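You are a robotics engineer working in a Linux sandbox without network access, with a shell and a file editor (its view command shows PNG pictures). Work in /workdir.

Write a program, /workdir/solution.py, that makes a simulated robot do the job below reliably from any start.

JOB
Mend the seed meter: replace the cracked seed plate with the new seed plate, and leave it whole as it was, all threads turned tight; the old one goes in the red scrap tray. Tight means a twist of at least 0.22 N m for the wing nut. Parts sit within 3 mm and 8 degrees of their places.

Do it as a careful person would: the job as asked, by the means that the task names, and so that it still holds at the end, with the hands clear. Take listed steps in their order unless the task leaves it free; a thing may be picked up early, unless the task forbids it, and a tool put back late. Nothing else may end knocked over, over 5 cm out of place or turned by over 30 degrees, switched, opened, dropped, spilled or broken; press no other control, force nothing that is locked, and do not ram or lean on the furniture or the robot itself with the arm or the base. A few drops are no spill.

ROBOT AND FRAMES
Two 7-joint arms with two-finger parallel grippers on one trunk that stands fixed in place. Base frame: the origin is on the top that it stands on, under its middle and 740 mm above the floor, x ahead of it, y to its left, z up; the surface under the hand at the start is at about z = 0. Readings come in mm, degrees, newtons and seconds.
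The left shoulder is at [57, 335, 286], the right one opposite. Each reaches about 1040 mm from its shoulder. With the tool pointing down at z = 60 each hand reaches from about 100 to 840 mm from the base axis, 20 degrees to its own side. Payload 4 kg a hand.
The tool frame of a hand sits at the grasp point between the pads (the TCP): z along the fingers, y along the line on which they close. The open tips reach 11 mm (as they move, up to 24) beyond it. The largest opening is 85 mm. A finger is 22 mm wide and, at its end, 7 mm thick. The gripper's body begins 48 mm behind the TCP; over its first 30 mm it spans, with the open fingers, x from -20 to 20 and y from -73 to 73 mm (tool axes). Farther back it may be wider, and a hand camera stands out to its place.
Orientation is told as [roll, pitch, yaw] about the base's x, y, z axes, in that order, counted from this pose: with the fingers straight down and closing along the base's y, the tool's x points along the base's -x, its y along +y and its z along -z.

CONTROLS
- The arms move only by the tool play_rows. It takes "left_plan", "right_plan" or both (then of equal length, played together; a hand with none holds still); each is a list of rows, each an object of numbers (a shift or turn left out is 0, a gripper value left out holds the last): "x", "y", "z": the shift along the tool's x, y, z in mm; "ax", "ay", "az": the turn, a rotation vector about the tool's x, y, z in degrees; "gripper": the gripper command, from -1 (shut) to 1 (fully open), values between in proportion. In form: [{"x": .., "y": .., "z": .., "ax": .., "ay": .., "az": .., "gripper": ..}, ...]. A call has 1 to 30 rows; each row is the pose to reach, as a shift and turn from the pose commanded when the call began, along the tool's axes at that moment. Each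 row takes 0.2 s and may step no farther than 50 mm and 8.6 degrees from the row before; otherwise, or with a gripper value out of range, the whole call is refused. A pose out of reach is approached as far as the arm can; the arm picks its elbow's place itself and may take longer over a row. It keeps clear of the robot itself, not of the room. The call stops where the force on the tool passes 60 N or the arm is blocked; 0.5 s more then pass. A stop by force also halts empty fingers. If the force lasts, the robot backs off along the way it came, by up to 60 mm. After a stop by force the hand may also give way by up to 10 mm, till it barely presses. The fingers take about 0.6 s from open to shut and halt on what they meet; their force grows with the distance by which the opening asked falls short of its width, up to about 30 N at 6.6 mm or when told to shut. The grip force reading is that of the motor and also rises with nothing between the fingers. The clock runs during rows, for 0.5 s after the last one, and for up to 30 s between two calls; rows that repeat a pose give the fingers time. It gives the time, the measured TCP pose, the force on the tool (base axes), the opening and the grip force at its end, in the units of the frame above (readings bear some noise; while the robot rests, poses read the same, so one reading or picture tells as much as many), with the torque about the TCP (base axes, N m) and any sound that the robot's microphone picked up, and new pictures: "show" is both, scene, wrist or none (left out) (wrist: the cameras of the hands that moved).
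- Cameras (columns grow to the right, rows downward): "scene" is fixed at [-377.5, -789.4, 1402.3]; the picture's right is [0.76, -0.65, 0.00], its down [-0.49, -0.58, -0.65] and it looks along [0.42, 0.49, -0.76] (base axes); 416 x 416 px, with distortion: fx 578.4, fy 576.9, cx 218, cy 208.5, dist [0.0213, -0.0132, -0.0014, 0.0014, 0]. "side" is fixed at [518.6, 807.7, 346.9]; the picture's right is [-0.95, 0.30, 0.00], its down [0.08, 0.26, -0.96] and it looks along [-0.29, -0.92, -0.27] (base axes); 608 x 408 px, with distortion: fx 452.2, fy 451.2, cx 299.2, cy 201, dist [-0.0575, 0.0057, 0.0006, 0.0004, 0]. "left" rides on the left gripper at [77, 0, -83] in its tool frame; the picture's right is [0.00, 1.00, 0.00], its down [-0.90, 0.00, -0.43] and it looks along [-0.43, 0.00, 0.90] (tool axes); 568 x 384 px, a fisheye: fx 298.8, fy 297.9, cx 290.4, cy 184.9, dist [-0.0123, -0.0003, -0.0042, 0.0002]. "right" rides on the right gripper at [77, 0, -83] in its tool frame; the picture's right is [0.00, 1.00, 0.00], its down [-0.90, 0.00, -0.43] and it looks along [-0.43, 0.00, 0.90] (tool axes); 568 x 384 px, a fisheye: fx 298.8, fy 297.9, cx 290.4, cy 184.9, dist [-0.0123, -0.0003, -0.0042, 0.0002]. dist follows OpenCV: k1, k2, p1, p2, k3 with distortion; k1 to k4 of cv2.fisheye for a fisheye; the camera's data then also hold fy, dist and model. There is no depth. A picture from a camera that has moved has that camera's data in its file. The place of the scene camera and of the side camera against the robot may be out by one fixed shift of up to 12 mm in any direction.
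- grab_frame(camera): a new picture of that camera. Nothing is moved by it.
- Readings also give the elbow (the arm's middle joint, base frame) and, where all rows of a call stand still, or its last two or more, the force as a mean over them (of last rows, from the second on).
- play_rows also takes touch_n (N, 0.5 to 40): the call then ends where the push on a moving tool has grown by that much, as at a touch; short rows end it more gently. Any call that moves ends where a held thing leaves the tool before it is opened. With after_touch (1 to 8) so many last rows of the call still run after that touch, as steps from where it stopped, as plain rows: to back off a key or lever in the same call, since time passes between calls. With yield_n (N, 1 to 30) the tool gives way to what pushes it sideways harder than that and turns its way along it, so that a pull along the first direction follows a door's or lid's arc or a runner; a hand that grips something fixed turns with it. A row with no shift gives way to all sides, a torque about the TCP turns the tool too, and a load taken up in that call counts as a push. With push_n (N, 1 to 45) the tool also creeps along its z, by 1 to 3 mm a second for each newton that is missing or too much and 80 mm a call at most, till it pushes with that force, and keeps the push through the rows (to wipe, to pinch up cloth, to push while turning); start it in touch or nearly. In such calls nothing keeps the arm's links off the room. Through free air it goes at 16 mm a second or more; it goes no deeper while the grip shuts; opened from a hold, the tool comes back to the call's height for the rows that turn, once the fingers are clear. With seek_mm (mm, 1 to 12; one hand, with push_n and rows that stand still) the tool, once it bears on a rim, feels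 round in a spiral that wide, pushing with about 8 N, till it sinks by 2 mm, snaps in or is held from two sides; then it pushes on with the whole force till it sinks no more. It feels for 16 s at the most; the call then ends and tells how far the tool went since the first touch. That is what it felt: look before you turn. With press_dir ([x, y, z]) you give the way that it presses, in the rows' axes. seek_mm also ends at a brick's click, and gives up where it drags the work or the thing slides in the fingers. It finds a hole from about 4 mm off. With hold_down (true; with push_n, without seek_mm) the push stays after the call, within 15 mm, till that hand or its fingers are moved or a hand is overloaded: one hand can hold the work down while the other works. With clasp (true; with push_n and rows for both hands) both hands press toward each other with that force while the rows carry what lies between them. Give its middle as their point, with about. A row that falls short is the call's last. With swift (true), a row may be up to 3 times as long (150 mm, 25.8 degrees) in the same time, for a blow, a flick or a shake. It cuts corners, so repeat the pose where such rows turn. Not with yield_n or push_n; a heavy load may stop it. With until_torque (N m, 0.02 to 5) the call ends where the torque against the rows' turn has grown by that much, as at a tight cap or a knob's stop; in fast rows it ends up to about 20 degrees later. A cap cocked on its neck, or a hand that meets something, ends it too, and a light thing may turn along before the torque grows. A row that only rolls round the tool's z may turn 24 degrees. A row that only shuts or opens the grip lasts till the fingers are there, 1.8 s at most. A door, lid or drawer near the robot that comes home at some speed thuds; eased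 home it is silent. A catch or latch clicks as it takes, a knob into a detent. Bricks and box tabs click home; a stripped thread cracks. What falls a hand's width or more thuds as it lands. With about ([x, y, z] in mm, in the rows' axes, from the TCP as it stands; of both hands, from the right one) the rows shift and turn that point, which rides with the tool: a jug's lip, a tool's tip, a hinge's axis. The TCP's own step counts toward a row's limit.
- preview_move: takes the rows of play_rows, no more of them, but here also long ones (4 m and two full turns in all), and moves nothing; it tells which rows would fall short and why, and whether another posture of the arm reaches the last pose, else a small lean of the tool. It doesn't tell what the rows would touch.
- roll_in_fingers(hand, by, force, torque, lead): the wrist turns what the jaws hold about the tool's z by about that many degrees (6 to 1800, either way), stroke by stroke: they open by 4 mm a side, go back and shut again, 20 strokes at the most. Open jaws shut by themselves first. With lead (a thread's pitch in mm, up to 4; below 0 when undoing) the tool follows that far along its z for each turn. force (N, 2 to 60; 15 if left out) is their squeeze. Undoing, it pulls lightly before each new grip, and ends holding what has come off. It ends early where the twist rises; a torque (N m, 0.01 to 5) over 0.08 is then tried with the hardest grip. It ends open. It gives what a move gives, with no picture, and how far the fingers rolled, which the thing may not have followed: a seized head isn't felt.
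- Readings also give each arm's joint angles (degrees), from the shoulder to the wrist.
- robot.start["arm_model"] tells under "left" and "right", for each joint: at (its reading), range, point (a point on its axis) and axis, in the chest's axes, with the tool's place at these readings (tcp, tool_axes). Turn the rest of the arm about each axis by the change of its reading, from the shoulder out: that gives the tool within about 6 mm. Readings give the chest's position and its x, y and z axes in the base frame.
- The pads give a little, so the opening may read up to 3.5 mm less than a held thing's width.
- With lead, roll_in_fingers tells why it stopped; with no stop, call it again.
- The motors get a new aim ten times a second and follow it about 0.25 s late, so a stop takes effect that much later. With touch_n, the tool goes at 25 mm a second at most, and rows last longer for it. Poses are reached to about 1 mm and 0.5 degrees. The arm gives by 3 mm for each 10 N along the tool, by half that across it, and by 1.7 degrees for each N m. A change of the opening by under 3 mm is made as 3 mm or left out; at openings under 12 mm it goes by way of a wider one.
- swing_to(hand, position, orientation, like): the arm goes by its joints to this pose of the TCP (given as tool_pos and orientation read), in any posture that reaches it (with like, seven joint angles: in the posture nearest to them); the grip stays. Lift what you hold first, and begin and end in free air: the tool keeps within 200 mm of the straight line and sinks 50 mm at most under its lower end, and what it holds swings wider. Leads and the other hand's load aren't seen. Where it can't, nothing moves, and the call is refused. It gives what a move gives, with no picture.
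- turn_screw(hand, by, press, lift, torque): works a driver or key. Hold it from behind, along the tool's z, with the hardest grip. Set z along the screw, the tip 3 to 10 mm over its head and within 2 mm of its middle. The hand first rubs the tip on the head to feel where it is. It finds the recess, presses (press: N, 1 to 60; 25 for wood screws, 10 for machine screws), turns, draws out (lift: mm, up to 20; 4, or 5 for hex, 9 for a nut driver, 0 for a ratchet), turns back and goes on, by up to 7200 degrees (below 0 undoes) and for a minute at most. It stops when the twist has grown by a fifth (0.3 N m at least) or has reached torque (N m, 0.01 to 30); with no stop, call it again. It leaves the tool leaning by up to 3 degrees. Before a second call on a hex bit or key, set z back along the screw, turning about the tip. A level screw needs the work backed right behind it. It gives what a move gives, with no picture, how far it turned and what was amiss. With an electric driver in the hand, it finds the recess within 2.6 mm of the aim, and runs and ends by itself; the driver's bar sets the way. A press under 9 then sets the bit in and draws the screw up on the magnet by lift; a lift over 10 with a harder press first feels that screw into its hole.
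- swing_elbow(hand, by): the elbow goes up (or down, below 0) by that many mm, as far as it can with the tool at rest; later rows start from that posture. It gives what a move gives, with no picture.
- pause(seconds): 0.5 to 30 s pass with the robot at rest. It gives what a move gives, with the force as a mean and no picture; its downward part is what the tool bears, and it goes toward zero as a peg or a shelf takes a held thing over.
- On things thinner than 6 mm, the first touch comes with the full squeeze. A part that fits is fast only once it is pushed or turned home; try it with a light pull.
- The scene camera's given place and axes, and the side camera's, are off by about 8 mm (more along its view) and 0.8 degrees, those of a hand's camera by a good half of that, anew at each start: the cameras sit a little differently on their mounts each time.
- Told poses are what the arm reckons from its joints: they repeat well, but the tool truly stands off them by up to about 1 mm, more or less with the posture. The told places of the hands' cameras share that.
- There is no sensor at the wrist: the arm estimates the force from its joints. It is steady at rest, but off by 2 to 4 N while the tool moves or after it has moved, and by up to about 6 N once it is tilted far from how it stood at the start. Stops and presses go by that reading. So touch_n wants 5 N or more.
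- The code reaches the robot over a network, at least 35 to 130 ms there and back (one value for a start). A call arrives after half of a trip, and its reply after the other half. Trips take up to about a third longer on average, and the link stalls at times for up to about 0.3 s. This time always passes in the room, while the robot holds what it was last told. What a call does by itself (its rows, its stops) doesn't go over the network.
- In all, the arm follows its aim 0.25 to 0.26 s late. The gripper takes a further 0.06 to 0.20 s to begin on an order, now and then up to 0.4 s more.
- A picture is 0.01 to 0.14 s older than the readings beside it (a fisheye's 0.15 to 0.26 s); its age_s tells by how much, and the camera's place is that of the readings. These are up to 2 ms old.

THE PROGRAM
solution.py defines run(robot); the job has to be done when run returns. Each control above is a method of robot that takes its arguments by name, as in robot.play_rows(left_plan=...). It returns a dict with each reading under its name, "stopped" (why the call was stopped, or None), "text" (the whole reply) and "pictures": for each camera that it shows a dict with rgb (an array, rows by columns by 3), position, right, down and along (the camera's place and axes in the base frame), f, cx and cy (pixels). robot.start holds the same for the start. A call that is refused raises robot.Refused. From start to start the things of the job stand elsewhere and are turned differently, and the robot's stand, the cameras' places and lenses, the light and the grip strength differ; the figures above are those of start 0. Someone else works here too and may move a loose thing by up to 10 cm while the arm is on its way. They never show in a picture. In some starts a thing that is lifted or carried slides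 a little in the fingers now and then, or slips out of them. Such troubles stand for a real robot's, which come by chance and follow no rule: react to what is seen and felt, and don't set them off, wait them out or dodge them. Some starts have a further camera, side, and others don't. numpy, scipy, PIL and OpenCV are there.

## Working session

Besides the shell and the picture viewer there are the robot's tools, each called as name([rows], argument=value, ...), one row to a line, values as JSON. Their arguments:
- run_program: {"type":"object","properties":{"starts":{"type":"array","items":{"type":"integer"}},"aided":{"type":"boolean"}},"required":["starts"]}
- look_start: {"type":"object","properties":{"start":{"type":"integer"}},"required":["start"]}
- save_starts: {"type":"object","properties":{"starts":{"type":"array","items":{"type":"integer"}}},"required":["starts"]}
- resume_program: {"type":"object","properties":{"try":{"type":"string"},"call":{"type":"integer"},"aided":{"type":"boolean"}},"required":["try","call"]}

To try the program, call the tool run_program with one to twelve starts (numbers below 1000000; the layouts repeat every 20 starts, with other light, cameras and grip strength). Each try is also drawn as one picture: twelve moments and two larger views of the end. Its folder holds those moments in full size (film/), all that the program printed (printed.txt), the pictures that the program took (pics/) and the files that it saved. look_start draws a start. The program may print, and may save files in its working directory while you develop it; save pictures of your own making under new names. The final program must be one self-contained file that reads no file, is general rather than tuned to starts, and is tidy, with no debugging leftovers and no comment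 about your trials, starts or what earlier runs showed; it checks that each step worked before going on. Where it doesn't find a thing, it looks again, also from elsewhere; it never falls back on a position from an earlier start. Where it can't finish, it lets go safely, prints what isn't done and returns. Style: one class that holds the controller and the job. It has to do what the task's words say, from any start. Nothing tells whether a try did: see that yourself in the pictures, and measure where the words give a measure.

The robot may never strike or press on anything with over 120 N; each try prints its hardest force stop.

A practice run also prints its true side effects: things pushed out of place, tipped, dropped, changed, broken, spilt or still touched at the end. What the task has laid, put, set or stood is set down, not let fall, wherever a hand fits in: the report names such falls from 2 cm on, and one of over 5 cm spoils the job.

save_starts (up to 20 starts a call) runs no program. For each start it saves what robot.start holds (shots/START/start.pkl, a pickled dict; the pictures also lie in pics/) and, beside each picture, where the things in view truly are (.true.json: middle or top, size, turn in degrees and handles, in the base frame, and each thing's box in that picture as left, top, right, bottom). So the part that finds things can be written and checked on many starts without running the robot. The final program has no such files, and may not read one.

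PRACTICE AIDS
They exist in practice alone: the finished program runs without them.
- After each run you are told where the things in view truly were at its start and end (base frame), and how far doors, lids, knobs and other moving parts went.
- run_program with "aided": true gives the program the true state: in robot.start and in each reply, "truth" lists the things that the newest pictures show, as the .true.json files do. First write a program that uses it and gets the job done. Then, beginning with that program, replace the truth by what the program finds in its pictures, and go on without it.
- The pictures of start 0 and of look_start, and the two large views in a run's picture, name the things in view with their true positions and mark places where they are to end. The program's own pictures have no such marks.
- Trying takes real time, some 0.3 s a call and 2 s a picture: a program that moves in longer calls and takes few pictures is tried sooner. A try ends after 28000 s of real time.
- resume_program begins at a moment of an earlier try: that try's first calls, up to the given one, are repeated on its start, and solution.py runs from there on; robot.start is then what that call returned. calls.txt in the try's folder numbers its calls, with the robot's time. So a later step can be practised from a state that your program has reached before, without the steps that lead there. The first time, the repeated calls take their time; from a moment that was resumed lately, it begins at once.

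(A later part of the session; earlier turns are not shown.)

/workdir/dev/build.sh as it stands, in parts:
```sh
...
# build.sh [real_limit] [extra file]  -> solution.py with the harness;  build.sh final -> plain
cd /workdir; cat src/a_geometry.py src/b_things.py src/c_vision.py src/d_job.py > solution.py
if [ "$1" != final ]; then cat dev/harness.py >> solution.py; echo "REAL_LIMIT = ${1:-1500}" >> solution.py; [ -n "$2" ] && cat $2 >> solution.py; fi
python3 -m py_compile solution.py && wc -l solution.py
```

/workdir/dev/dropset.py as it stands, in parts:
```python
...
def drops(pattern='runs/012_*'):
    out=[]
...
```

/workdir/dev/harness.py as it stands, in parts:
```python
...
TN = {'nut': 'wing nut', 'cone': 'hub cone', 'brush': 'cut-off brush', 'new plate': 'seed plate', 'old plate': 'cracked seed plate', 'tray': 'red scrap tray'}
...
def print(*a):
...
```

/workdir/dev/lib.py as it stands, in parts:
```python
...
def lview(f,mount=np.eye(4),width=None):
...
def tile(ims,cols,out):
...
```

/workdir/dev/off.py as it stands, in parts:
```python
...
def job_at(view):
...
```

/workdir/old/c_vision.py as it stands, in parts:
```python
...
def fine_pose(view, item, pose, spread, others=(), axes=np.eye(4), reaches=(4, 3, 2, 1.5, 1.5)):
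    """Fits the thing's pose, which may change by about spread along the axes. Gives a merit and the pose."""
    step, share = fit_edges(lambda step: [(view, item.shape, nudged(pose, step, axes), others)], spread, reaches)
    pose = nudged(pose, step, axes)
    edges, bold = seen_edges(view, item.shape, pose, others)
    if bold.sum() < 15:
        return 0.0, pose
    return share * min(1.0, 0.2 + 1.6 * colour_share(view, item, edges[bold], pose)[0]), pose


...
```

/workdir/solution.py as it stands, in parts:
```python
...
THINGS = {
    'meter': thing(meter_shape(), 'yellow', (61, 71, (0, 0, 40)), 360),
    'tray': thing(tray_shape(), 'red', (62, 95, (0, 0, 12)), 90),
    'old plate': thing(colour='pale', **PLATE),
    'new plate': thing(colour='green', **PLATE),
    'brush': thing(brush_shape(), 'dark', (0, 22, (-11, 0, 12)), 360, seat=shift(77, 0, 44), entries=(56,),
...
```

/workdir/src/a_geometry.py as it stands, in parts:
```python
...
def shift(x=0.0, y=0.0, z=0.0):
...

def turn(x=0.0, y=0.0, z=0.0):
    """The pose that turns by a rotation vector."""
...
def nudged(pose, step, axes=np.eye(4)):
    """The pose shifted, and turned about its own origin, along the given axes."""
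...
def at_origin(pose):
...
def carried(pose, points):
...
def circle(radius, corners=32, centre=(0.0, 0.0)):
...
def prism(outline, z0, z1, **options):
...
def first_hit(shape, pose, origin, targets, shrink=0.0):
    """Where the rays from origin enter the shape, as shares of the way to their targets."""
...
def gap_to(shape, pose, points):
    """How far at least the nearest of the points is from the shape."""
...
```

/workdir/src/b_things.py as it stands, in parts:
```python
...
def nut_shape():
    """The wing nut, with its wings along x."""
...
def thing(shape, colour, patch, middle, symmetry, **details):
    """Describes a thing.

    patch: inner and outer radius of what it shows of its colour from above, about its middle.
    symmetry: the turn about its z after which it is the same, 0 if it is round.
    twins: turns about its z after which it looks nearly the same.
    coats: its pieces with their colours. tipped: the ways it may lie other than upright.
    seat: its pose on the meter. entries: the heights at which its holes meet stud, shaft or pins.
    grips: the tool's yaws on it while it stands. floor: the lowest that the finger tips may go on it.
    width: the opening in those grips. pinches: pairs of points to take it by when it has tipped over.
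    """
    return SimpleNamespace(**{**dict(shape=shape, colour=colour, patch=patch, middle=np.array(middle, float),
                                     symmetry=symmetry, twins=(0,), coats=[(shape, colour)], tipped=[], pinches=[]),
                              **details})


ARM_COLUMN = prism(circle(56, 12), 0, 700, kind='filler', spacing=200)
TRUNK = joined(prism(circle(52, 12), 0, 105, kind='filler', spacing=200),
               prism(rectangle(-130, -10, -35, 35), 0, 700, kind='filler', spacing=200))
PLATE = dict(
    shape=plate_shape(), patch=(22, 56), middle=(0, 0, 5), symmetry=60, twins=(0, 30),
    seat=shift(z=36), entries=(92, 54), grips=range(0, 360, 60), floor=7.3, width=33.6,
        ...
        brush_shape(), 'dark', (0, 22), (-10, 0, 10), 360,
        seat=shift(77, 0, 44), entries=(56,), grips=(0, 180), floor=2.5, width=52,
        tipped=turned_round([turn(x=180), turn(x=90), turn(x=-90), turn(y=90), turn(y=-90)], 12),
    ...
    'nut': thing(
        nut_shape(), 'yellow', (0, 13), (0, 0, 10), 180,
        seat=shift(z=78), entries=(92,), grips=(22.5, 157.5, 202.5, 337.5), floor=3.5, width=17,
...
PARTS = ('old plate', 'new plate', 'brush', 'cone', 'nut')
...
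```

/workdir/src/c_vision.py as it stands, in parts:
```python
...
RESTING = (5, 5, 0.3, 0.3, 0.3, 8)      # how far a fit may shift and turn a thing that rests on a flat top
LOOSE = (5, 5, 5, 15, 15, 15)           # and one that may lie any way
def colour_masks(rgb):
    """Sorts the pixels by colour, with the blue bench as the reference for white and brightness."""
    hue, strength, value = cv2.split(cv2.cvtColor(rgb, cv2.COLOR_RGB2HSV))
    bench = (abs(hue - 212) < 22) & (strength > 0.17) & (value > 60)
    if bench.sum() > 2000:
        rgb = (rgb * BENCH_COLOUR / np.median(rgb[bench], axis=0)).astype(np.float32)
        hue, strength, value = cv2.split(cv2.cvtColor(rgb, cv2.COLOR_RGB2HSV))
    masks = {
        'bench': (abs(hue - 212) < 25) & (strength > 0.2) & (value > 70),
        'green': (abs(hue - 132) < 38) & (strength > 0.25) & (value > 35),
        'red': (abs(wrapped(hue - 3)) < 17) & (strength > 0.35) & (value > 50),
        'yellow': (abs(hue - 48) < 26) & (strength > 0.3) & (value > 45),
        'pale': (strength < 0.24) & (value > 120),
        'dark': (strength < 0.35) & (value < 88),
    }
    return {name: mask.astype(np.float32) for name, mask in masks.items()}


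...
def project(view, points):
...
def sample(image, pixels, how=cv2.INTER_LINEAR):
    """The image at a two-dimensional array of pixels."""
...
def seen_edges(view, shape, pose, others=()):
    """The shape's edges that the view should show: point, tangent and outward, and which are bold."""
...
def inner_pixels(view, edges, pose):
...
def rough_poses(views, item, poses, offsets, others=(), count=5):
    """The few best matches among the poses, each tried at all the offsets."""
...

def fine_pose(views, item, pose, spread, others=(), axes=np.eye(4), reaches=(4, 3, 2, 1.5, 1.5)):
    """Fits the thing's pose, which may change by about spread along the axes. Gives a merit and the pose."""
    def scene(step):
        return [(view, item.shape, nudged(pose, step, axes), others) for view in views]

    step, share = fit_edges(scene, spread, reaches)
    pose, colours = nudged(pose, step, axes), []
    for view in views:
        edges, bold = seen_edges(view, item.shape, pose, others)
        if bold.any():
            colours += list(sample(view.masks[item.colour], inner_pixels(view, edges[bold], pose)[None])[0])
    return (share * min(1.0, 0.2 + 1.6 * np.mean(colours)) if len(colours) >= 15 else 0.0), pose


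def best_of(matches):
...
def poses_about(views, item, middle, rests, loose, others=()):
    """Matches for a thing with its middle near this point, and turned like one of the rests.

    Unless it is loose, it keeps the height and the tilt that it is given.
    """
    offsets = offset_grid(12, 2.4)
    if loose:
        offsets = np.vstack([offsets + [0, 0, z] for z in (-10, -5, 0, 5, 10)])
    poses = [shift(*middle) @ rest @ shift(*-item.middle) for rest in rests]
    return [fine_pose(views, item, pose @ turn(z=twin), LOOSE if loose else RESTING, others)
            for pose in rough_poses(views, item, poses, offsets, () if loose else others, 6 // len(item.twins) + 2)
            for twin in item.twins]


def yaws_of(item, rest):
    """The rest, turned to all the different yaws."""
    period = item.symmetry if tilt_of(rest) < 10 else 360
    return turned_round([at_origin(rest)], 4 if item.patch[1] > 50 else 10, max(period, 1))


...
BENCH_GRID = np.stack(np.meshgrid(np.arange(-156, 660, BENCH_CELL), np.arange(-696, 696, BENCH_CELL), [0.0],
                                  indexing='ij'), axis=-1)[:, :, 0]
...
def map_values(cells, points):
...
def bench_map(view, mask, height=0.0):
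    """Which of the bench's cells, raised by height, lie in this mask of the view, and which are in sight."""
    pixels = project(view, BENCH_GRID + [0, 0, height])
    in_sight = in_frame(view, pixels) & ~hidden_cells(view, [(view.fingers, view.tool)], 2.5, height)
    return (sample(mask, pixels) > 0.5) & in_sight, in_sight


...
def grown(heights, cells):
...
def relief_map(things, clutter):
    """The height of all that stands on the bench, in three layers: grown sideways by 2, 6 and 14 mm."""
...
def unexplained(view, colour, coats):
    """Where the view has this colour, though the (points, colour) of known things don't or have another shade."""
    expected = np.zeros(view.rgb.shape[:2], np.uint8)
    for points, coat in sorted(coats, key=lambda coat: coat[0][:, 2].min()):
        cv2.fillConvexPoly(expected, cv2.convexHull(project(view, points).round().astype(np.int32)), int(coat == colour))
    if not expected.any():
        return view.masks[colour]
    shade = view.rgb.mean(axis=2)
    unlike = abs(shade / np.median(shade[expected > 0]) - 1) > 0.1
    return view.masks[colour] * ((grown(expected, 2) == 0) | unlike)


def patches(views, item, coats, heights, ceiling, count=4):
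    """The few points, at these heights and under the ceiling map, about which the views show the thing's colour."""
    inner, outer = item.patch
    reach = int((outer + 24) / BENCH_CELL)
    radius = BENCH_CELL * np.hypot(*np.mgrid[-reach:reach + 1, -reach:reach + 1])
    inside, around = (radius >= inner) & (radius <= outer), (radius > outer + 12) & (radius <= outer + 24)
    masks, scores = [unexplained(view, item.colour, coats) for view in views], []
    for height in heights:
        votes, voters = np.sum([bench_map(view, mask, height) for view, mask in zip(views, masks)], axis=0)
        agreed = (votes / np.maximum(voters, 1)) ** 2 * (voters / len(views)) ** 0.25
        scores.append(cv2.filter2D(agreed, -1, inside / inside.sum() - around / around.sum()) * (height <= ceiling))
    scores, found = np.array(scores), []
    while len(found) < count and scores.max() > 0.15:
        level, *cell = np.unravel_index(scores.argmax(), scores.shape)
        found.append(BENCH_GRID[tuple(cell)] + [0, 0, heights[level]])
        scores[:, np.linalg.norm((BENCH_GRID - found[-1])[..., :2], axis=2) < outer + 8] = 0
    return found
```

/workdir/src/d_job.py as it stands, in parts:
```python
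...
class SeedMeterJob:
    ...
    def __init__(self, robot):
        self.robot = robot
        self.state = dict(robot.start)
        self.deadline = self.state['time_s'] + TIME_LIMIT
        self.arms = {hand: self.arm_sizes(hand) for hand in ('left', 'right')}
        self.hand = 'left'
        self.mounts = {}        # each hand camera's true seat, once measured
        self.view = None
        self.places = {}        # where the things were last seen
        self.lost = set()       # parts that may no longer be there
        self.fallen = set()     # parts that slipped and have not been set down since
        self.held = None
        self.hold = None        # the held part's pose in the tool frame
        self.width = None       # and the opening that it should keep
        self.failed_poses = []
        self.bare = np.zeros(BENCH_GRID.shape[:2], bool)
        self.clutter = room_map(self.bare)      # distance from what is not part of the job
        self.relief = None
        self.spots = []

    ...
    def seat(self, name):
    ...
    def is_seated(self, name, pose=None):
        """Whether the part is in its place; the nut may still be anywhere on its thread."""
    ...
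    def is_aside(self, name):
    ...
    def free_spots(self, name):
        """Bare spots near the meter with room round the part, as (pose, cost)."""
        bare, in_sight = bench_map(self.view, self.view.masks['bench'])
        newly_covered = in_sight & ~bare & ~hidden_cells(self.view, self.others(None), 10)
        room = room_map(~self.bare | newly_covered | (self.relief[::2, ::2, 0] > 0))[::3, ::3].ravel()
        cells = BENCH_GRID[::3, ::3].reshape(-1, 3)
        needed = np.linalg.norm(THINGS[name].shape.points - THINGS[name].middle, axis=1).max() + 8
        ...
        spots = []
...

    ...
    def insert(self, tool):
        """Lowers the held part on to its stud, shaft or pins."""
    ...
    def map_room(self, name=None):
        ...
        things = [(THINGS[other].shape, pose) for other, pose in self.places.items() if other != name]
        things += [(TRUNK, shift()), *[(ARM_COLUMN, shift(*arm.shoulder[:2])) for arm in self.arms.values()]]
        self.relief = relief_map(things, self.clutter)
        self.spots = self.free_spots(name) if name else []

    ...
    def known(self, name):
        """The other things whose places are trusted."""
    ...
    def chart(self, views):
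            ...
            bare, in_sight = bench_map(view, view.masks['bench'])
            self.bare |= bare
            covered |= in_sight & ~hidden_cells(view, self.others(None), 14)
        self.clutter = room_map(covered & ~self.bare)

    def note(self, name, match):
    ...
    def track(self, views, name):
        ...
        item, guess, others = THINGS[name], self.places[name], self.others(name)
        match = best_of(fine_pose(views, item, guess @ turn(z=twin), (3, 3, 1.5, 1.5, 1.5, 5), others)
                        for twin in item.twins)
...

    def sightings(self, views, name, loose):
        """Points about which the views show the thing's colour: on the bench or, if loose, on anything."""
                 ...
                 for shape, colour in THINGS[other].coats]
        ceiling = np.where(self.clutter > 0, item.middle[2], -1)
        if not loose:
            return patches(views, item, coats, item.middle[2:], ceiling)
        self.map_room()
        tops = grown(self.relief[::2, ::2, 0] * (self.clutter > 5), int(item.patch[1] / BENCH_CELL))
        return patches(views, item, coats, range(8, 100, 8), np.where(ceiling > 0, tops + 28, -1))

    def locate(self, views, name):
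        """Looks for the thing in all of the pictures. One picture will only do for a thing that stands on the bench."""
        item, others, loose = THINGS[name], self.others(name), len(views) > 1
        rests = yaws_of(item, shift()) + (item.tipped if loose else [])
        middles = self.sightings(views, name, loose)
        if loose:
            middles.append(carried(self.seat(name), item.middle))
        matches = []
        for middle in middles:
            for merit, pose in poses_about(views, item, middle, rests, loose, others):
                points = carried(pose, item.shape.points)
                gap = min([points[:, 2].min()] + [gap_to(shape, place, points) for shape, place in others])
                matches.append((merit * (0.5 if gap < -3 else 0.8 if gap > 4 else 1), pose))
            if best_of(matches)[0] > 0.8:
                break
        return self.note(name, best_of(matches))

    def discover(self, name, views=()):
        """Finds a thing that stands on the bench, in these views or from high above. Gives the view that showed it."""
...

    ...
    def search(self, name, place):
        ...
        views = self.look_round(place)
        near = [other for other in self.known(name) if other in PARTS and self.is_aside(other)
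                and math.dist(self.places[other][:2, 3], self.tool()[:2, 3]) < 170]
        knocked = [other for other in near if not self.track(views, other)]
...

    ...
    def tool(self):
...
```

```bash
        near, joints = self.posture(hand, pose)
        far = self.posture(hand, at_height(pose, max(pose[2, 3], CRUISE)))[0]
        if min(near, far) < 255 or max(near, far) > 724 or joints[5] > 110 or abs(joints[6]) > 160:
            return np.inf
        return max(0, 285 - near) + max(0, far - 690) / 1.5 + max(0, abs(joints[6]) - 125) / 3

    def free_yaw(self, hand, place):
        """The tool's yaw over this place at which the wrist is in the middle of its range."""
        x, y, _ = place[:3, 3] - self.arms[hand].shoulder
        return math.degrees(math.atan2(y, x)) + 180

    def over(self, place, nearest, farthest, height, yaw):
        """A tool pose at this height, as near above the place as the arm's reach allows."""
        shoulder = self.arms[self.hand].shoulder[:2]
        reach = place[:2, 3] - shoulder
        return tool_pose((*(shoulder + unit(reach) * np.clip(np.linalg.norm(reach), nearest, farthest)), height), yaw)

    def lookout(self, place, height):
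        """A pose above the place, or as much nearer the meter as the hand needs to turn round freely."""
        self.map_room()
        for share in np.linspace(0, 1, 11):
            spot = shift(*((1 - share) * place[:2, 3] + share * self.places['meter'][:2, 3]))
            pose = self.over(spot, 240, 640, height, self.free_yaw(self.hand, spot))
            if all(self.overlaps(pose @ turn(z=roll), 63)[2] < -15 for roll in range(-120, 121, 30)):
                break
        return pose

    def aloft(self, pose):
        return self.over(pose, 350, 350, HIGH, heading_of(pose))

    def parked(self):
        arm = self.arms[self.hand]
        return shift(*arm.shoulder[:2]) @ turn(z=-85 * arm.sense) @ tool_pose((300, 0, HIGH), 180 - 90 * arm.sense)

    def use(self, hand):
        if hand != self.hand:
            self.rise()
            self.move(self.aloft(self.tool()))
            self.swing(self.parked())
            self.hand = hand
        if hand not in self.mounts:
            self.gauge_camera()

    def rise(self):
        if self.tool()[2, 3] < CRUISE - 5:
            self.move(at_height(self.tool(), CRUISE))
        if lean_of(self.tool()) > STEEP:
            self.move(straightened(self.tool()))

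    def travel(self, goal, opening, upright_elbow=False):
        """Takes the empty hand to the goal, clear of everything, and lets it come to rest."""
        above = at_height(goal, max(goal[2, 3], CRUISE))
        if upright_elbow or not is_near(at_height(self.tool(), 0), at_height(goal, 0), 12, 12):
            self.rise()
            joints, wanted = self.reading('joint angles'), self.posture(self.hand, above)[1]
            twisted = abs(joints[2]) > (10 if upright_elbow else 40) or abs(joints[6] - wanted[6]) > 70
            if self.tool()[2, 3] > HIGH - 20:
                self.swing(goal if goal[2, 3] > HIGH else self.aloft(goal))
            elif goal[2, 3] > HIGH or not self.is_straight_way(self.tool(), above) or twisted and (
                    abs(joints[2]) > 60 or math.dist(self.tool()[:2, 3], goal[:2, 3]) > 120):
                self.move(self.aloft(self.tool()))
                self.swing(goal if goal[2, 3] > HIGH else self.aloft(goal))
            elif twisted:
                self.swing(above)
            if goal[2, 3] < above[2, 3] and not is_near(self.tool(), above, 4, 4):
                self.move(above, opening=opening)
        self.move(goal, opening=opening, settle=2)

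    def is_straight_way(self, start, end):
        self.map_room()
        return all(np.isfinite(self.strain(self.hand, pose)) and self.overlaps(pose, 63)[1] < 0
                   for pose in way_between(start, end, 7))

    # ------------------------------------------------------------ the controls

    def call(self, control, **arguments):
        if self.state['time_s'] > self.deadline:
            raise TimeoutError('the time is up')
        try:
            reply = getattr(self.robot, control)(**arguments)
        except self.robot.Refused as refusal:
            raise RuntimeError(f'{control} was refused: {refusal}') from None
        self.state.update(reply)
        if self.held and (self.opening() < self.width - 8 or 'left the tool' in (reply.get('stopped') or '')):
            name, self.held = self.held, None
            self.places[name] = self.load()
            self.fallen.add(name)
            raise RuntimeError(f'the {name} slipped out of the fingers')
        return reply

    def reading(self, name):
        return np.array(self.state[f'{self.hand}_{name}'], float)

    def opening(self):
        return float(self.reading('gripper_width'))

    def tool(self):
        pose = shift(*self.reading('tool_pos'))
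        pose[:3, :3] = Rotation.from_euler('xyz', self.reading('orientation'), degrees=True).as_matrix()
        return pose @ turn(y=180)

    def rows(self, steps, opening=None):
        """The hand's plan for steps that are each a shift and a rotation vector."""
        rows = [dict(zip(('x', 'y', 'z', 'ax', 'ay', 'az'), map(float, step))) for step in steps]
        if opening is not None:
            rows[0]['gripper'] = float(np.clip(opening / 42.5 - 1, -1, 1))
        return {f'{self.hand}_plan': rows}

    def play(self, steps, opening=None, **options):
        """Plays the steps, and tells whether they were stopped."""
        return bool(self.call('play_rows', **self.rows(steps, opening), **options)['stopped'])

    def is_in_reach(self, poses):
        steps = [between(self.tool(), pose) for pose in poses]
        return 'every row is in reach' in self.call('preview_move', **self.rows(steps))['text']

    def grip(self, opening):
        self.play([np.zeros(6)] * 2, opening)

    def twist(self, angle, rise=0.0, opening=None, settle=0, **options):
        """Sets the fingers, then rolls the tool clockwise about its axis while it rises."""
        count = math.ceil(abs(angle) / 22.6)
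        shares = np.minimum(np.arange(0 if opening is not None else 1, count + settle + 1) / count, 1)
        return self.play([[0, 0, -rise * share, 0, 0, angle * share] for share in shares], opening, **options)

    def move(self, goal, pace=45.0, settle=0, opening=None, **options):
        """Goes straight to the goal by rows of pace mm. A touch, if asked for, ends it early."""
        for _ in range(4):
            step = between(self.tool(), goal)
            count = max(1, math.ceil(np.linalg.norm(step[:3]) / pace), math.ceil(np.linalg.norm(step[3:]) / 8))
            shares = np.minimum(np.arange(1, count + settle + 1) / count, 1)[:30]
            stopped = self.play(shares[:, None] * step, opening, **options)
            if (stopped and 'touch_n' in options) or (shares[-1] == 1 and is_near(self.tool(), goal, 6, 4)):
                return
            if stopped:
                break
        self.failed_poses.append(goal)
        raise RuntimeError(f'the {self.hand} hand did not get where it was sent')

    def swing(self, goal):
        """Goes by the joints to the goal, with the elbow up."""
        angles = Rotation.from_matrix((goal @ turn(y=180))[:3, :3]).as_euler('xyz', degrees=True)
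        self.call('swing_to', hand=self.hand, position=goal[:3, 3].tolist(), orientation=angles.tolist(),
                  like=self.posture(self.hand, goal)[1])


def run(robot):
    SeedMeterJob(robot).run()
E
cat > dev/off.py <<'E'
# offline job object from pickled looks
import sys; sys.path.insert(0,'/workdir/dev')
import lib
from lib import *; from dropset import *
exec(source('d_job'),lib.__dict__); SeedMeterJob=lib.SeedMeterJob
import os
class R: start=lib._s
_charts={}
def job_at(view):
    j=SeedMeterJob(R); d=view.data; folder=os.path.dirname(view.name)
    if folder not in _charts:
        vs=[lview(f) for f in sorted(glob.glob(folder+'/p*.pkl'))[:5]]; j.places=dict(vs[-1].data['places'])
        j.chart([mounted(v,vs[-1].data['mount']) for v in vs[:4]]); _charts[folder]=(j.bare,j.clutter)
    j.bare,j.clutter=_charts[folder]; j.places=dict(d['places']); j.lost=set(d['lost']); j.view=view; j.mounts={'left':d['mount']}
    j.tool=lambda: view.tool
    return j
E
cat > dev/f1.py <<'E'
# finder on the drop set:  f1.py part k n [names]
import sys; sys.path.insert(0,'dev')
from off import *
k,n=int(sys.argv[1]),int(sys.argv[2]); names=sys.argv[3:]
by={}
for name,fs in drops(): by.setdefault(os.path.dirname(fs[0]),[]).append((name,fs))
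for folder in sorted(by)[k::n]:
    found={}
    for name,fs in by[folder]:
        vs=[lview(f) for f in fs]; j=job_at(vs[0]); t0=time.time()
        T={}; [T.update(v.truth) for v in vs]
        # parts that fell earlier: use what the finder made of them, if they are still there
        for o,p in found.items():
            if o!=name and o in j.lost and p is not None: j.places[o]=p; j.lost.discard(o)
        if names and name not in names:
            c=f'v/cache_{folder[-2:].strip("t")}_{fs[0][-7:-4]}.pk'
            if os.path.exists(c): found[name]=pickle.load(open(c,'rb'))
            continue
        last={}
        note=j.note
        def spy(nm,m): last[nm]=m; return note(nm,m)
        j.note=spy; j.look_round=lambda p: vs
        ok=j.search(name,None); m,p=last[name]; found[name]=p if ok else None
        pickle.dump(found[name],open(f'v/cache_{folder[-2:].strip("t")}_{fs[0][-7:-4]}.pk','wb'))
        t=T.get(TN[name])
        if t is None or p is None: print(fs[0][5:-4],name,'no truth' if t is None else 'none',ok,m); continue
        err=carried(p,np.array(MID.get(name,(0,0,11.))))-t['centre']; bad=np.linalg.norm(err)>3 or abs(tilt_of(p)-t['tilt'])>8 or not ok
        print('BAD' if bad else '   ',fs[0][5:-4],name,f"m {m:.2f} err {err.round(1)} tilt {tilt_of(p):.0f}/{t['tilt']} z {t['centre'][2]} d {math.dist(t['centre'][:2],vs[0].tool[:2,3]):.0f} {time.time()-t0:.0f}s",[(o,round(mm[0],2)) for o,mm in last.items() if o!=name],flush=True)
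E
export OMP_NUM_THREADS=1 OPENBLAS_NUM_THREADS=1; (timeout 550 python3 dev/f1.py 0 2 > v/f0.txt 2>&1 &  timeout 550 python3 dev/f1.py 1 2 > v/f1.txt 2>&1; wait); cat v/f0.txt v/f1.txt | sort -k1.18 | cut -c1-150 | sed 's/np.float64//g; s/012_start//'
```

```text
    6/p102 cone m 0.82 err [-0.1 -1.  -0.4] tilt 23/23 z 59.0 d 20 4s []
    16/p058 nut m 0.87 err [ 0.   0.6 -0.7] tilt 125/126 z 50.0 d 50 3s []
    11/p059 nut m 0.92 err [-0.5 -0.1 -1.3] tilt 1/0 z 97.0 d 2 5s []
    14/p059 nut m 0.94 err [-0.1  0.   0.2] tilt 0/0 z 97.0 d 83 7s [('new plate', 0.9)]
    10/p060 nut m 0.77 err [-1.2  0.2 -1. ] tilt 88/90 z 9.0 d 76 10s []
    16/p076 cone m 0.85 err [ 0.8  0.5 -0.5] tilt 23/23 z 59.0 d 15 4s []
    11/p077 nut m 0.87 err [-0.1 -0.3 -1.6] tilt 0/0 z 19.0 d 10 5s []
    14/p078 nut m 0.86 err [ 0.1  0.3 -0.3] tilt 0/0 z 52.0 d 12 3s []
    10/p079 cone m 0.84 err [-0.9 -1.3  0.2] tilt 178/180 z 10.0 d 108 2s []
    7/p108 cone m 0.89 err [-0.5  0.6  0.1] tilt 10/10 z 15.0 d 10 2s [('new plate', 0.93)]
    11/p095 nut m 0.84 err [-0.6  0.2 -1.4] tilt 1/0 z 19.0 d 3 3s []
    16/p096 brush m 0.85 err [0.6 1.3 1. ] tilt 4/3 z 8.0 d 79 3s []
    14/p098 nut m 0.82 err [-0.1 -0.2  0. ] tilt 0/0 z 52.0 d 4 6s []
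    10/p099 brush m 0.87 err [-0.8 -0.6 -0.2] tilt 180/180 z 29.0 d 55 3s []
    11/p114 cone m 0.88 err [-0.1 -0.2  0.2] tilt 179/180 z 51.0 d 5 4s []
    14/p118 cone m 0.86 err [ 0.  -0.3  0.6] tilt 26/26 z 61.0 d 11 5s []
    10/p118 old plate m 0.97 err [-0.3  0.1 -0.5] tilt 4/4 z 52.0 d 13 4s []
BAD 11/p134 brush m 0.41 err [-250.   -65.9  -12.9] tilt 176/76 z 23.0 d 83 12s [('new plate', 0.9)]
    16/p134 new plate m 0.96 err [-0.1  0.2 -0.8] tilt 0/0 z 11.0 d 18 3s []
    14/p138 brush m 0.97 err [-0.5 -0.   0.5] tilt 4/3 z 8.0 d 4 4s []
    3/p114 cone m 0.83 err [0.1 0.9 1.9] tilt 179/180 z 10.0 d 129 2s []
    16/p154 new plate m 0.92 err [ 0.5  0.5 -0.2] tilt 24/24 z 34.0 d 90 4s [('brush', 0.91)]
    14/p158 brush m 0.80 err [ 0.1  0.4 -0.8] tilt 7/7 z 12.0 d 91 4s []
BAD 1/p117 brush m 0.89 err [ 0.3 -0.2 -2.7] tilt 1/180 z 9.0 d 73 3s []
    0/p117 brush m 0.89 err [-0.1  0.3 -0.7] tilt 180/180 z 9.0 d 110 3s []
    9/p117 cone m 0.87 err [ 0.9 -0.5  0.7] tilt 9/9 z 14.0 d 18 2s []
    8/p117 old plate m 0.94 err [-0.8 -1.3 -0.5] tilt 21/20 z 70.0 d 14 4s []
    14/p178 old plate m 0.88 err [ 0.2  0.  -0.8] tilt 8/7 z 19.0 d 98 4s [('new plate', 0.88)]
    2/p118 brush m 0.99 err [-1.6 -0.7  0.7] tilt 3/3 z 8.0 d 159 4s []
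    14/p197 new plate m 0.92 err [ 0.3  0.2 -0.3] tilt 22/22 z 32.0 d 18 4s []
BAD 6/p122 brush m 0.55 err [-2.2 -1.7 -2.8] tilt 163/156 z 60.0 d 44 13s []
    7/p130 brush m 0.89 err [-0.2  0.7  1. ] tilt 9/9 z 12.0 d 69 3s []
    3/p134 brush m 0.97 err [-0.2 -0.1  2. ] tilt 179/180 z 9.0 d 88 3s []
    9/p136 brush m 0.93 err [ 0.5 -0.2  0.9] tilt 2/3 z 8.0 d 25 3s [('new plate', 0.96)]
    8/p136 new plate m 0.97 err [-0.4 -0.3 -0.5] tilt 0/0 z 11.0 d 31 4s []
    1/p136 old plate m 0.93 err [-0.2 -0.9 -0.9] tilt 21/21 z 35.0 d 24 4s [('new plate', 0.8)]
    2/p140 brush m 0.90 err [-0.6 -0.1  0.3] tilt 90/90 z 24.0 d 77 9s []
    7/p149 old plate m 0.90 err [-0.1  1.  -0.3] tilt 19/19 z 35.0 d 87 5s [('new plate', 0.74)]
    3/p153 old plate m 0.89 err [-0.7  0.9  0.5] tilt 5/5 z 16.0 d 90 5s []
    8/p155 new plate m 0.92 err [ 0.1 -1.   0.2] tilt 4/4 z 15.0 d 35 4s []
    9/p155 old plate m 0.94 err [ 0.9 -0.1 -0.5] tilt 24/24 z 35.0 d 10 4s [('brush', 0.89)]
BAD 3/p057 nut m 0.44 err [244.5 531.2  -3.2] tilt 124/0 z 11.0 d 79 8s []
    6/p057 nut m 0.87 err [ 0.1 -0.7 -0.4] tilt 1/0 z 52.0 d 1 3s []
    8/p058 nut m 0.68 err [ 0.3 -0.1 -1. ] tilt 89/90 z 9.0 d 118 11s []
    0/p059 nut m 0.65 err [-1.1  0.4 -2. ] tilt 87/90 z 9.0 d 122 11s []
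    9/p059 nut m 0.75 err [ 0.3 -0.6  0.6] tilt 1/0 z 52.0 d 10 11s []
    1/p059 nut m 0.76 err [1.1 0.3 0.2] tilt 90/90 z 9.0 d 108 9s []
    2/p059 nut m 0.77 err [-0.6 -0.2  0.4] tilt 88/90 z 14.0 d 124 11s [('new plate', 0.95)]
    2/p159 old plate m 0.96 err [ 0.1 -1.  -0.3] tilt 13/13 z 64.0 d 1 4s []
BAD 7/p168 new plate m 0.47 err [-0.5  0.6  0.4] tilt 16/16 z 26.0 d 60 11s []
BAD 7/p069 cone m 0.80 err [-214.  -387.6  -40.9] tilt 154/1 z 52.0 d 14 4s [('new plate', 0.92)]
    8/p174 new plate m 0.88 err [ 0.7 -0.5 -0.2] tilt 10/10 z 21.0 d 107 4s []
    9/p174 new plate m 0.94 err [ 1.1  0.1 -0.4] tilt 27/26 z 48.0 d 53 4s [('brush', 0.91)]
    3/p076 nut m 0.87 err [-0.7  0.6  1.8] tilt 89/90 z 9.0 d 34 5s []
    1/p078 cone m 0.64 err [ 0.4 -1.  -0.6] tilt 0/0 z 68.0 d 62 5s [('new plate', 0.88)]
    8/p078 cone m 0.90 err [-0.1 -0.9  0.7] tilt 178/180 z 51.0 d 42 2s []
    2/p178 new plate m 0.90 err [-0.6 -0.9 -0.3] tilt 22/22 z 32.0 d 57 4s []
BAD 9/p078 nut m 0.58 err [ 100.  -562.9   -1.7] tilt 130/0 z 11.0 d 7 11s []
    0/p079 cone m 0.82 err [0.5 0.6 0.1] tilt 178/180 z 51.0 d 43 2s []
    2/p079 cone m 0.88 err [ 0.1 -0.3  0.6] tilt 0/0 z 10.0 d 6 2s []
    6/p082 cone m 0.79 err [-0.  -0.5 -0.1] tilt 1/0 z 10.0 d 7 5s []
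    7/p088 cone m 0.89 err [-0.4  0.5  0.4] tilt 0/0 z 15.0 d 98 2s [('new plate', 0.83)]
BAD 3/p095 cone m 0.51 err [-229.5 -336.9   49.9] tilt 92/0 z 10.0 d 50 6s []
    8/p097 brush m 0.98 err [-0.9 -1.7  0.2] tilt 179/180 z 9.0 d 62 3s []
BAD 1/p097 cone m 0.57 err [-524.6   40.6   17.5] tilt 17/172 z 12.0 d 58 5s [('new plate', 0.89)]
    0/p098 brush m 0.89 err [-0.1  0.7 -0.4] tilt 3/3 z 8.0 d 43 3s []
    2/p098 cone m 0.83 err [ 0.2 -0.1  0.6] tilt 11/10 z 14.0 d 28 2s []
    9/p098 nut m 0.81 err [ 0.9 -0.3  1.5] tilt 89/90 z 9.0 d 36 3s []
```

```bash
cd /workdir; cat > dev/f2.py <<'E'
import sys; sys.path.insert(0,'dev')
from off import *
ims=[]
for a in sys.argv[1:]:
    name,fs=[(n,fs) for n,fs in drops() if fs[0].endswith('start'+a+'.pkl')][0]
    vs=[lview(f) for f in fs]; j=job_at(vs[0]); T={}; [T.update(v.truth) for v in vs]; c=np.array(T[TN[name]]['centre'],float)
    S=j.sightings(vs,name,True); print(a,name,c,'clutter',map_values(j.clutter,c),'lost',j.lost,[s.tolist() for s in S])
    coats = [(carried(pose, shape.points), colour) for other, pose in j.known(name).items() for shape, colour in THINGS[other].coats]
    for v in vs:
        uv=project(v,c).astype(int); h=70
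        m=unexplained(v,THINGS[name].colour,coats); 
        for im in (v.raw[:,:,::-1].copy(),cv2.cvtColor((m*255).astype(np.uint8),cv2.COLOR_GRAY2BGR)):
            im=cv2.copyMakeBorder(im,300,300,300,300,0)[uv[1]+300-h:uv[1]+300+h,uv[0]+300-h:uv[0]+300+h]; ims.append(cv2.resize(im,(200,200)))
tile(ims,6,'v/f2.png')
E
python3 dev/f2.py 3/p057 9/p078 3/p095 1/p097 7/p069 11/p134 7/p168
```

```text
3/p057 nut [250. 109.  11.] clutter 199.81396 lost {'nut'} [[360.0, -24.0, 24.0], [396.0, 636.0, 16.0], [388.0, 616.0, 24.0], [508.0, 628.0, 16.0]]
9/p078 nut [ 257. -138.   11.] clutter 207.93799 lost {'nut'} [[320.0, -16.0, 8.0], [304.0, -36.0, 48.0], [348.0, -696.0, 16.0], [240.0, -56.0, 16.0]]
3/p095 cone [291.  87.  10.] clutter 155.87598 lost {'nut', 'cone'} [[288.0, 88.0, 16.0], [84.0, 284.0, 40.0], [72.0, -260.0, 56.0], [308.0, -48.0, 48.0]]
1/p097 cone [363. 114.  12.] clutter 112.66358 lost {'nut', 'cone'} [[364.0, 112.0, 24.0], [76.0, 288.0, 32.0], [-156.0, 160.0, 24.0], [468.0, -52.0, 24.0]]
7/p069 cone [291.  96.  52.] clutter 162.17677 lost {'nut', 'cone'} [[80.0, -284.0, 16.0], [-84.0, -252.0, 24.0], [68.0, 288.0, 40.0], [-108.0, -280.0, 8.0]]
11/p134 brush [221.  64.  23.] clutter 183.02637 lost {'brush', 'cone'} [[588.0, 532.0, 16.0], [-32.0, 0.0, 8.0], [572.0, 504.0, 24.0], [52.0, 4.0, 24.0]]
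7/p168 new plate [275. 192.  26.] clutter 155.81396 lost {'nut', 'cone', 'new plate', 'brush', 'old plate'} [[276.0, 192.0, 8.0], [300.0, 132.0, 88.0]]
```

View /workdir/v/f2.png

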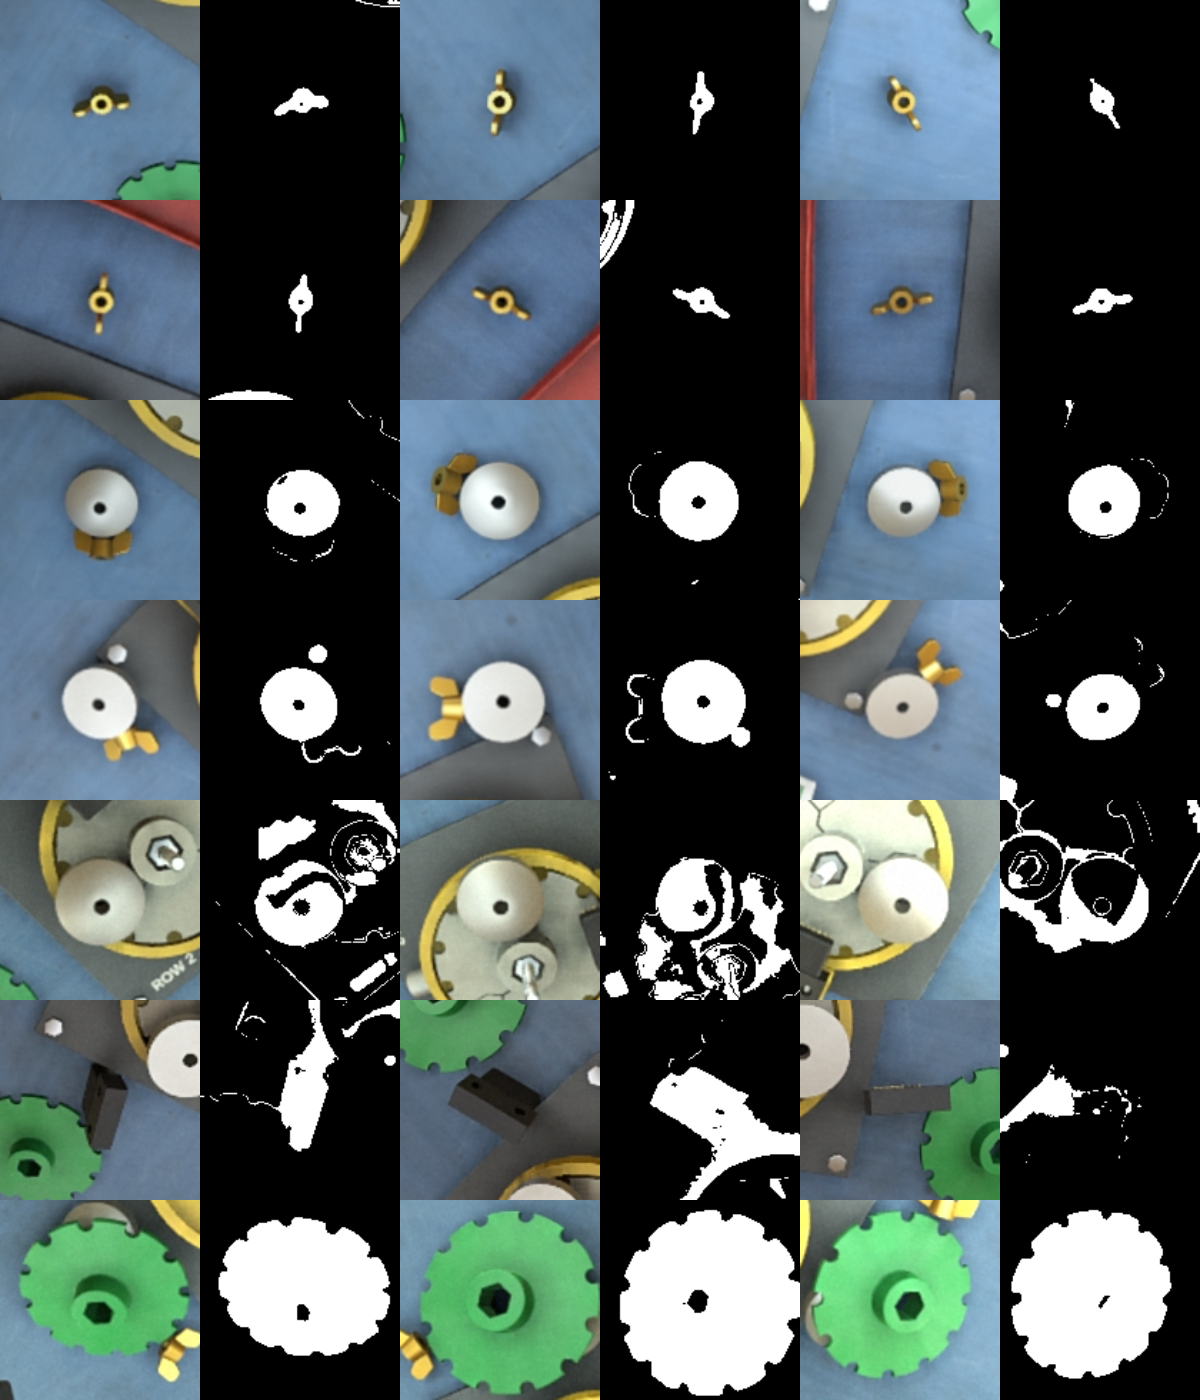

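```bash
cd /workdir; python3 - <<'E'
def sub(f,a,b,n=1):
    s=open(f).read(); assert s.count(a)>=1,(f,a); open(f,'w').write(s.replace(a,b))
B,C,D='src/b_things.py','src/c_vision.py','src/d_job.py'
sub(B,"twins: turns about its z after which it looks nearly the same.","twins: its turns that leave its outline nearly the same. marks: (point, whether it has the thing's colour).")
sub(B,"symmetry=symmetry, twins=(0,), coats=[(shape, colour)], tipped=[], pinches=[]),","symmetry=symmetry, twins=[shift()], marks=[], coats=[(shape, colour)], tipped=[],\n                                     pinches=[]),")
sub(B,"twins=(0, 30),","twins=[shift(), turn(z=30)],")
sub(B,"        seat=shift(77, 0, 44), entries","        twins=[shift(), shift(z=16.3) @ turn(x=180)],\n        marks=[((-28.5, y, z), z > 0) for y in (-12, 0, 12) for z in (-1, 15.3)],\n        seat=shift(77, 0, 44), entries")
sub(B,"nut_shape(), 'yellow', (0, 13)","nut_shape(), 'yellow', (0, 11)")
sub(C,"'dark': (strength < 0.35) & (value < 88)","'dark': (strength < 0.35) & (value < 105)")
sub(C,"pose @ turn(z=twin), LOOSE","pose @ twin, LOOSE")
sub(D,"guess @ turn(z=twin)","guess @ twin")
sub(C,'''    pose, colours = nudged(pose, step, axes), []
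    for view in views:
        edges, bold = seen_edges(view, item.shape, pose, others)
        if bold.any():
            colours += list(sample(view.masks[item.colour], inner_pixels(view, edges[bold], pose)[None])[0])
    return (share * min(1.0, 0.2 + 1.6 * np.mean(colours)) if len(colours) >= 15 else 0.0), pose
''','''    pose = nudged(pose, step, axes)
    return share * colour_agreement(views, item, pose, others), pose
''')
sub(C,'''def fine_pose(''','''def colour_agreement(views, item, pose, others):
    """From 0 to 1: how well the colours inside the thing's outline, and at its marks, bear out this pose."""
    inside, wrong = [], [0.0]
    for view in views:
        edges, bold = seen_edges(view, item.shape, pose, others)
        if bold.sum() >= 15:
            inside += list(sample(view.masks[item.colour], inner_pixels(view, edges[bold], pose)[None])[0])
        for point, own in item.marks:
            point = carried(pose, np.array([point]))
            if all(first_hit(*thing, view.eye[:3, 3], point, 0.3)[0] > 0.995
                   for thing in [(item.shape, pose), (view.fingers, view.tool), *others]):
                wrong.append(abs(own - sample(view.masks[item.colour], project(view, point)[None])[0, 0]))
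    return min(1.0, 0.2 + 1.6 * np.mean(inside)) * (1 - 0.5 * np.mean(wrong)) if inside else 0.0


def fine_pose(''')
sub(C,"    return view.masks[colour] * ((grown(expected, 2) == 0) | unlike)","    return view.masks[colour] * np.where(grown(expected, 2) == 0, 1, 0.7 * unlike).astype(np.float32)")
sub(C,'''    """Which of the bench's cells, raised by height, lie in this mask of the view, and which are in sight."""''','''    """A mask of the view at the bench's cells, raised by height, and which of these are in sight."""''')
sub(C,"    return (sample(mask, pixels) > 0.5) & in_sight, in_sight","    return sample(mask, pixels) * in_sight, in_sight")
sub(C,"count=4):\n    \"\"\"The few points","count=6):\n    \"\"\"The few points")
sub(C,"scores.max() > 0.15","scores.max() > 0.1")
sub(D,"newly_covered = in_sight & ~bare &","newly_covered = in_sight & (bare < 0.5) &")
sub(D,"self.bare |= bare\n","self.bare |= bare > 0.5\n")
sub(D,'''        return patches(views, item, coats, range(8, 100, 8), np.where(ceiling > 0, tops + 28, -1))''','''        near = np.linalg.norm((BENCH_GRID - views[0].tool[:3, 3])[..., :2], axis=2) < 230
        return patches(views, item, coats, range(8, 100, 8), np.where(near & (self.clutter > 5), tops + 28, -1))''')
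sub(D,'''        ceiling = np.where(self.clutter > 0, item.middle[2], -1)
        if not loose:
            return patches(views, item, coats, item.middle[2:], ceiling)''','''        if not loose:
            return patches(views, item, coats, item.middle[2:], np.where(self.clutter > 5, 100, -1), 3)''')
sub(D,"gap_to(shape, place, points) for shape, place in others])","gap_to(*other, points) for other in others + self.fixtures])")
sub(D,'''        things += [(TRUNK, shift()), *[(ARM_COLUMN, shift(*arm.shoulder[:2])) for arm in self.arms.values()]]
        self.relief = relief_map(things, self.clutter)''','''        self.relief = relief_map(things + self.fixtures, self.clutter)''')
sub(D,"        self.hand = 'left'\n","        self.fixtures = [(TRUNK, shift()), *[(ARM_COLUMN, shift(*arm.shoulder[:2])) for arm in self.arms.values()]]\n        self.hand = 'left'\n")
sub(B,"ARM_COLUMN = prism(circle(56, 12)","ARM_COLUMN = prism(circle(52, 12)")
sub(D,"if other in PARTS and self.is_aside(other)\n","if other in PARTS and not self.is_seated(other)\n")
sub(C,'''    return [fine_pose(views, item, pose @ twin, LOOSE if loose else RESTING, others)
            for pose in rough_poses(views, item, poses, offsets, () if loose else others, 6 // len(item.twins) + 2)
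            for twin in item.twins]''','''    spread = LOOSE if loose else RESTING
    matches = [fine_pose(views, item, pose @ twin, spread, others)
               for pose in rough_poses(views, item, poses, offsets, () if loose else others, 6 // len(item.twins) + 2)
               for twin in item.twins]
    return matches + [fine_pose(views, item, best_of(matches)[1], spread, others)]''')
E
cat > dev/frun.sh <<'E'
export OMP_NUM_THREADS=1 OPENBLAS_NUM_THREADS=1; (timeout 570 python3 dev/f1.py 0 2 "$@" > v/f0.txt 2>&1 &  timeout 570 python3 dev/f1.py 1 2 "$@" > v/f1.txt 2>&1; wait); cat v/f0.txt v/f1.txt | sed 's/np.float64//g; s/012_start//' > v/f.txt
grep -v '^    ' v/f.txt | cut -c1-150; grep '^    ' v/f.txt | sed 's/ plate/plate/' | awk '{m[$2]=m[$2]" "$4} END {for (k in m) print k, m[k]}'
E
bash dev/frun.sh
```

```text
BAD 6/p122 brush m 0.56 err [-2.2 -1.8 -2.7] tilt 161/156 z 60.0 d 44 18s [('cone', (0.81)), ('nut', (0.69))]
BAD 11/p134 brush m 0.53 err [-7.  -1.1 -1.3] tilt 92/76 z 23.0 d 83 17s [('new plate', (0.9)), ('cone', (0.89)), ('nut', (0.84))]
nut  0.65 0.77 0.94 0.87 0.83 0.78 0.87 0.68 0.76 0.92 0.87 0.84 0.87 0.91 0.87 0.75 0.93 0.81
newplate  0.92 0.91 0.97 0.92 0.86 0.96 0.93 0.88 0.75
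oldplate  0.77 0.88 0.96 0.82 0.94 0.89 0.90 0.94
cone  0.81 0.84 0.86 0.88 0.82 0.80 0.82 0.90 0.64 0.92 0.88 0.85 0.91 0.83 0.78 0.89 0.89 0.87
brush  0.88 0.89 0.88 0.97 0.80 0.99 0.89 0.98 0.87 0.86 0.97 0.90 0.92
```

```bash
cd /workdir; cat > dev/ed.py <<'E'
A,B,C,D,H='src/a_geometry.py','src/b_things.py','src/c_vision.py','src/d_job.py','dev/harness.py'
def sub(f,a,b):
    s=open(f).read(); assert s.count(a)==1,(f,s.count(a),a); open(f,'w').write(s.replace(a,b))
def span(f,a,b,new):
    s=open(f).read(); assert s.count(a)==1,(f,s.count(a),a); i=s.index(a); j=s.index(b,i+len(a)); open(f,'w').write(s[:i]+new+s[j:])
E
python3 - <<'E'
import sys; sys.path.insert(0,'dev'); from ed import *
span(D,"    def locate(self, views, name):","    def discover(",'''    def locate(self, views, name):
        """Looks for the thing in all of the pictures. One picture will only do for a thing that stands on the bench."""
        item, others, loose = THINGS[name], self.others(name), len(views) > 1

        def best_about(middle, rests):
            return best_of((merit * plausibility(item, pose, others + self.fixtures), pose)
                           for merit, pose in poses_about(views, item, middle, rests, loose, others))

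        match, middles = (0.0, None), self.sightings(views, name, loose)
        for middle in middles + ([carried(self.seat(name), item.middle)] if loose else []):
            if match[0] < 0.8:
                match = best_of([match, best_about(middle, yaws_of(item, shift()) + (item.tipped if loose else []))])
        if loose and 0 < match[0] < 0.8:
            rests = [turn(*angles) @ at_origin(match[1]) for angles in itertools.product(range(-20, 21, 10), repeat=3)]
            match = best_of([match, best_about(carried(match[1], item.middle), rests)])
        return self.note(name, match)

''')
sub(C,'''def yaws_of(''','''def plausibility(item, pose, others):
    """Marks down a pose at which the thing would be sunk into something, or float."""
    points = carried(pose, item.shape.points)
    gap = min([points[:, 2].min()] + [gap_to(shape, place, points) for shape, place in others])
    return 0.5 if gap < -3 else 0.8 if gap > 4 else 1.0


def yaws_of(''')
E
bash dev/frun.sh brush nut; grep -E " (6/p122|11/p134)" v/f.txt
```

```text
nut  0.65 0.77 0.94 0.87 0.83 0.78 0.87 0.68 0.76 0.92 0.87 0.84 0.87 0.91 0.87 0.76 0.93 0.81
brush  0.88 0.89 0.88 0.97 0.80 0.99 0.89 0.79 0.98 0.87 0.79 0.86 0.97 0.90 0.92
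    6/p122 brush m 0.79 err [-0.4 -0.8  0.9] tilt 156/156 z 60.0 d 44 28s [('cone', (0.81)), ('nut', (0.69))]
    11/p134 brush m 0.79 err [-1.3  0.4 -1.1] tilt 75/76 z 23.0 d 83 26s [('new plate', (0.9)), ('cone', (0.89)), ('nut', (0.84))]
```

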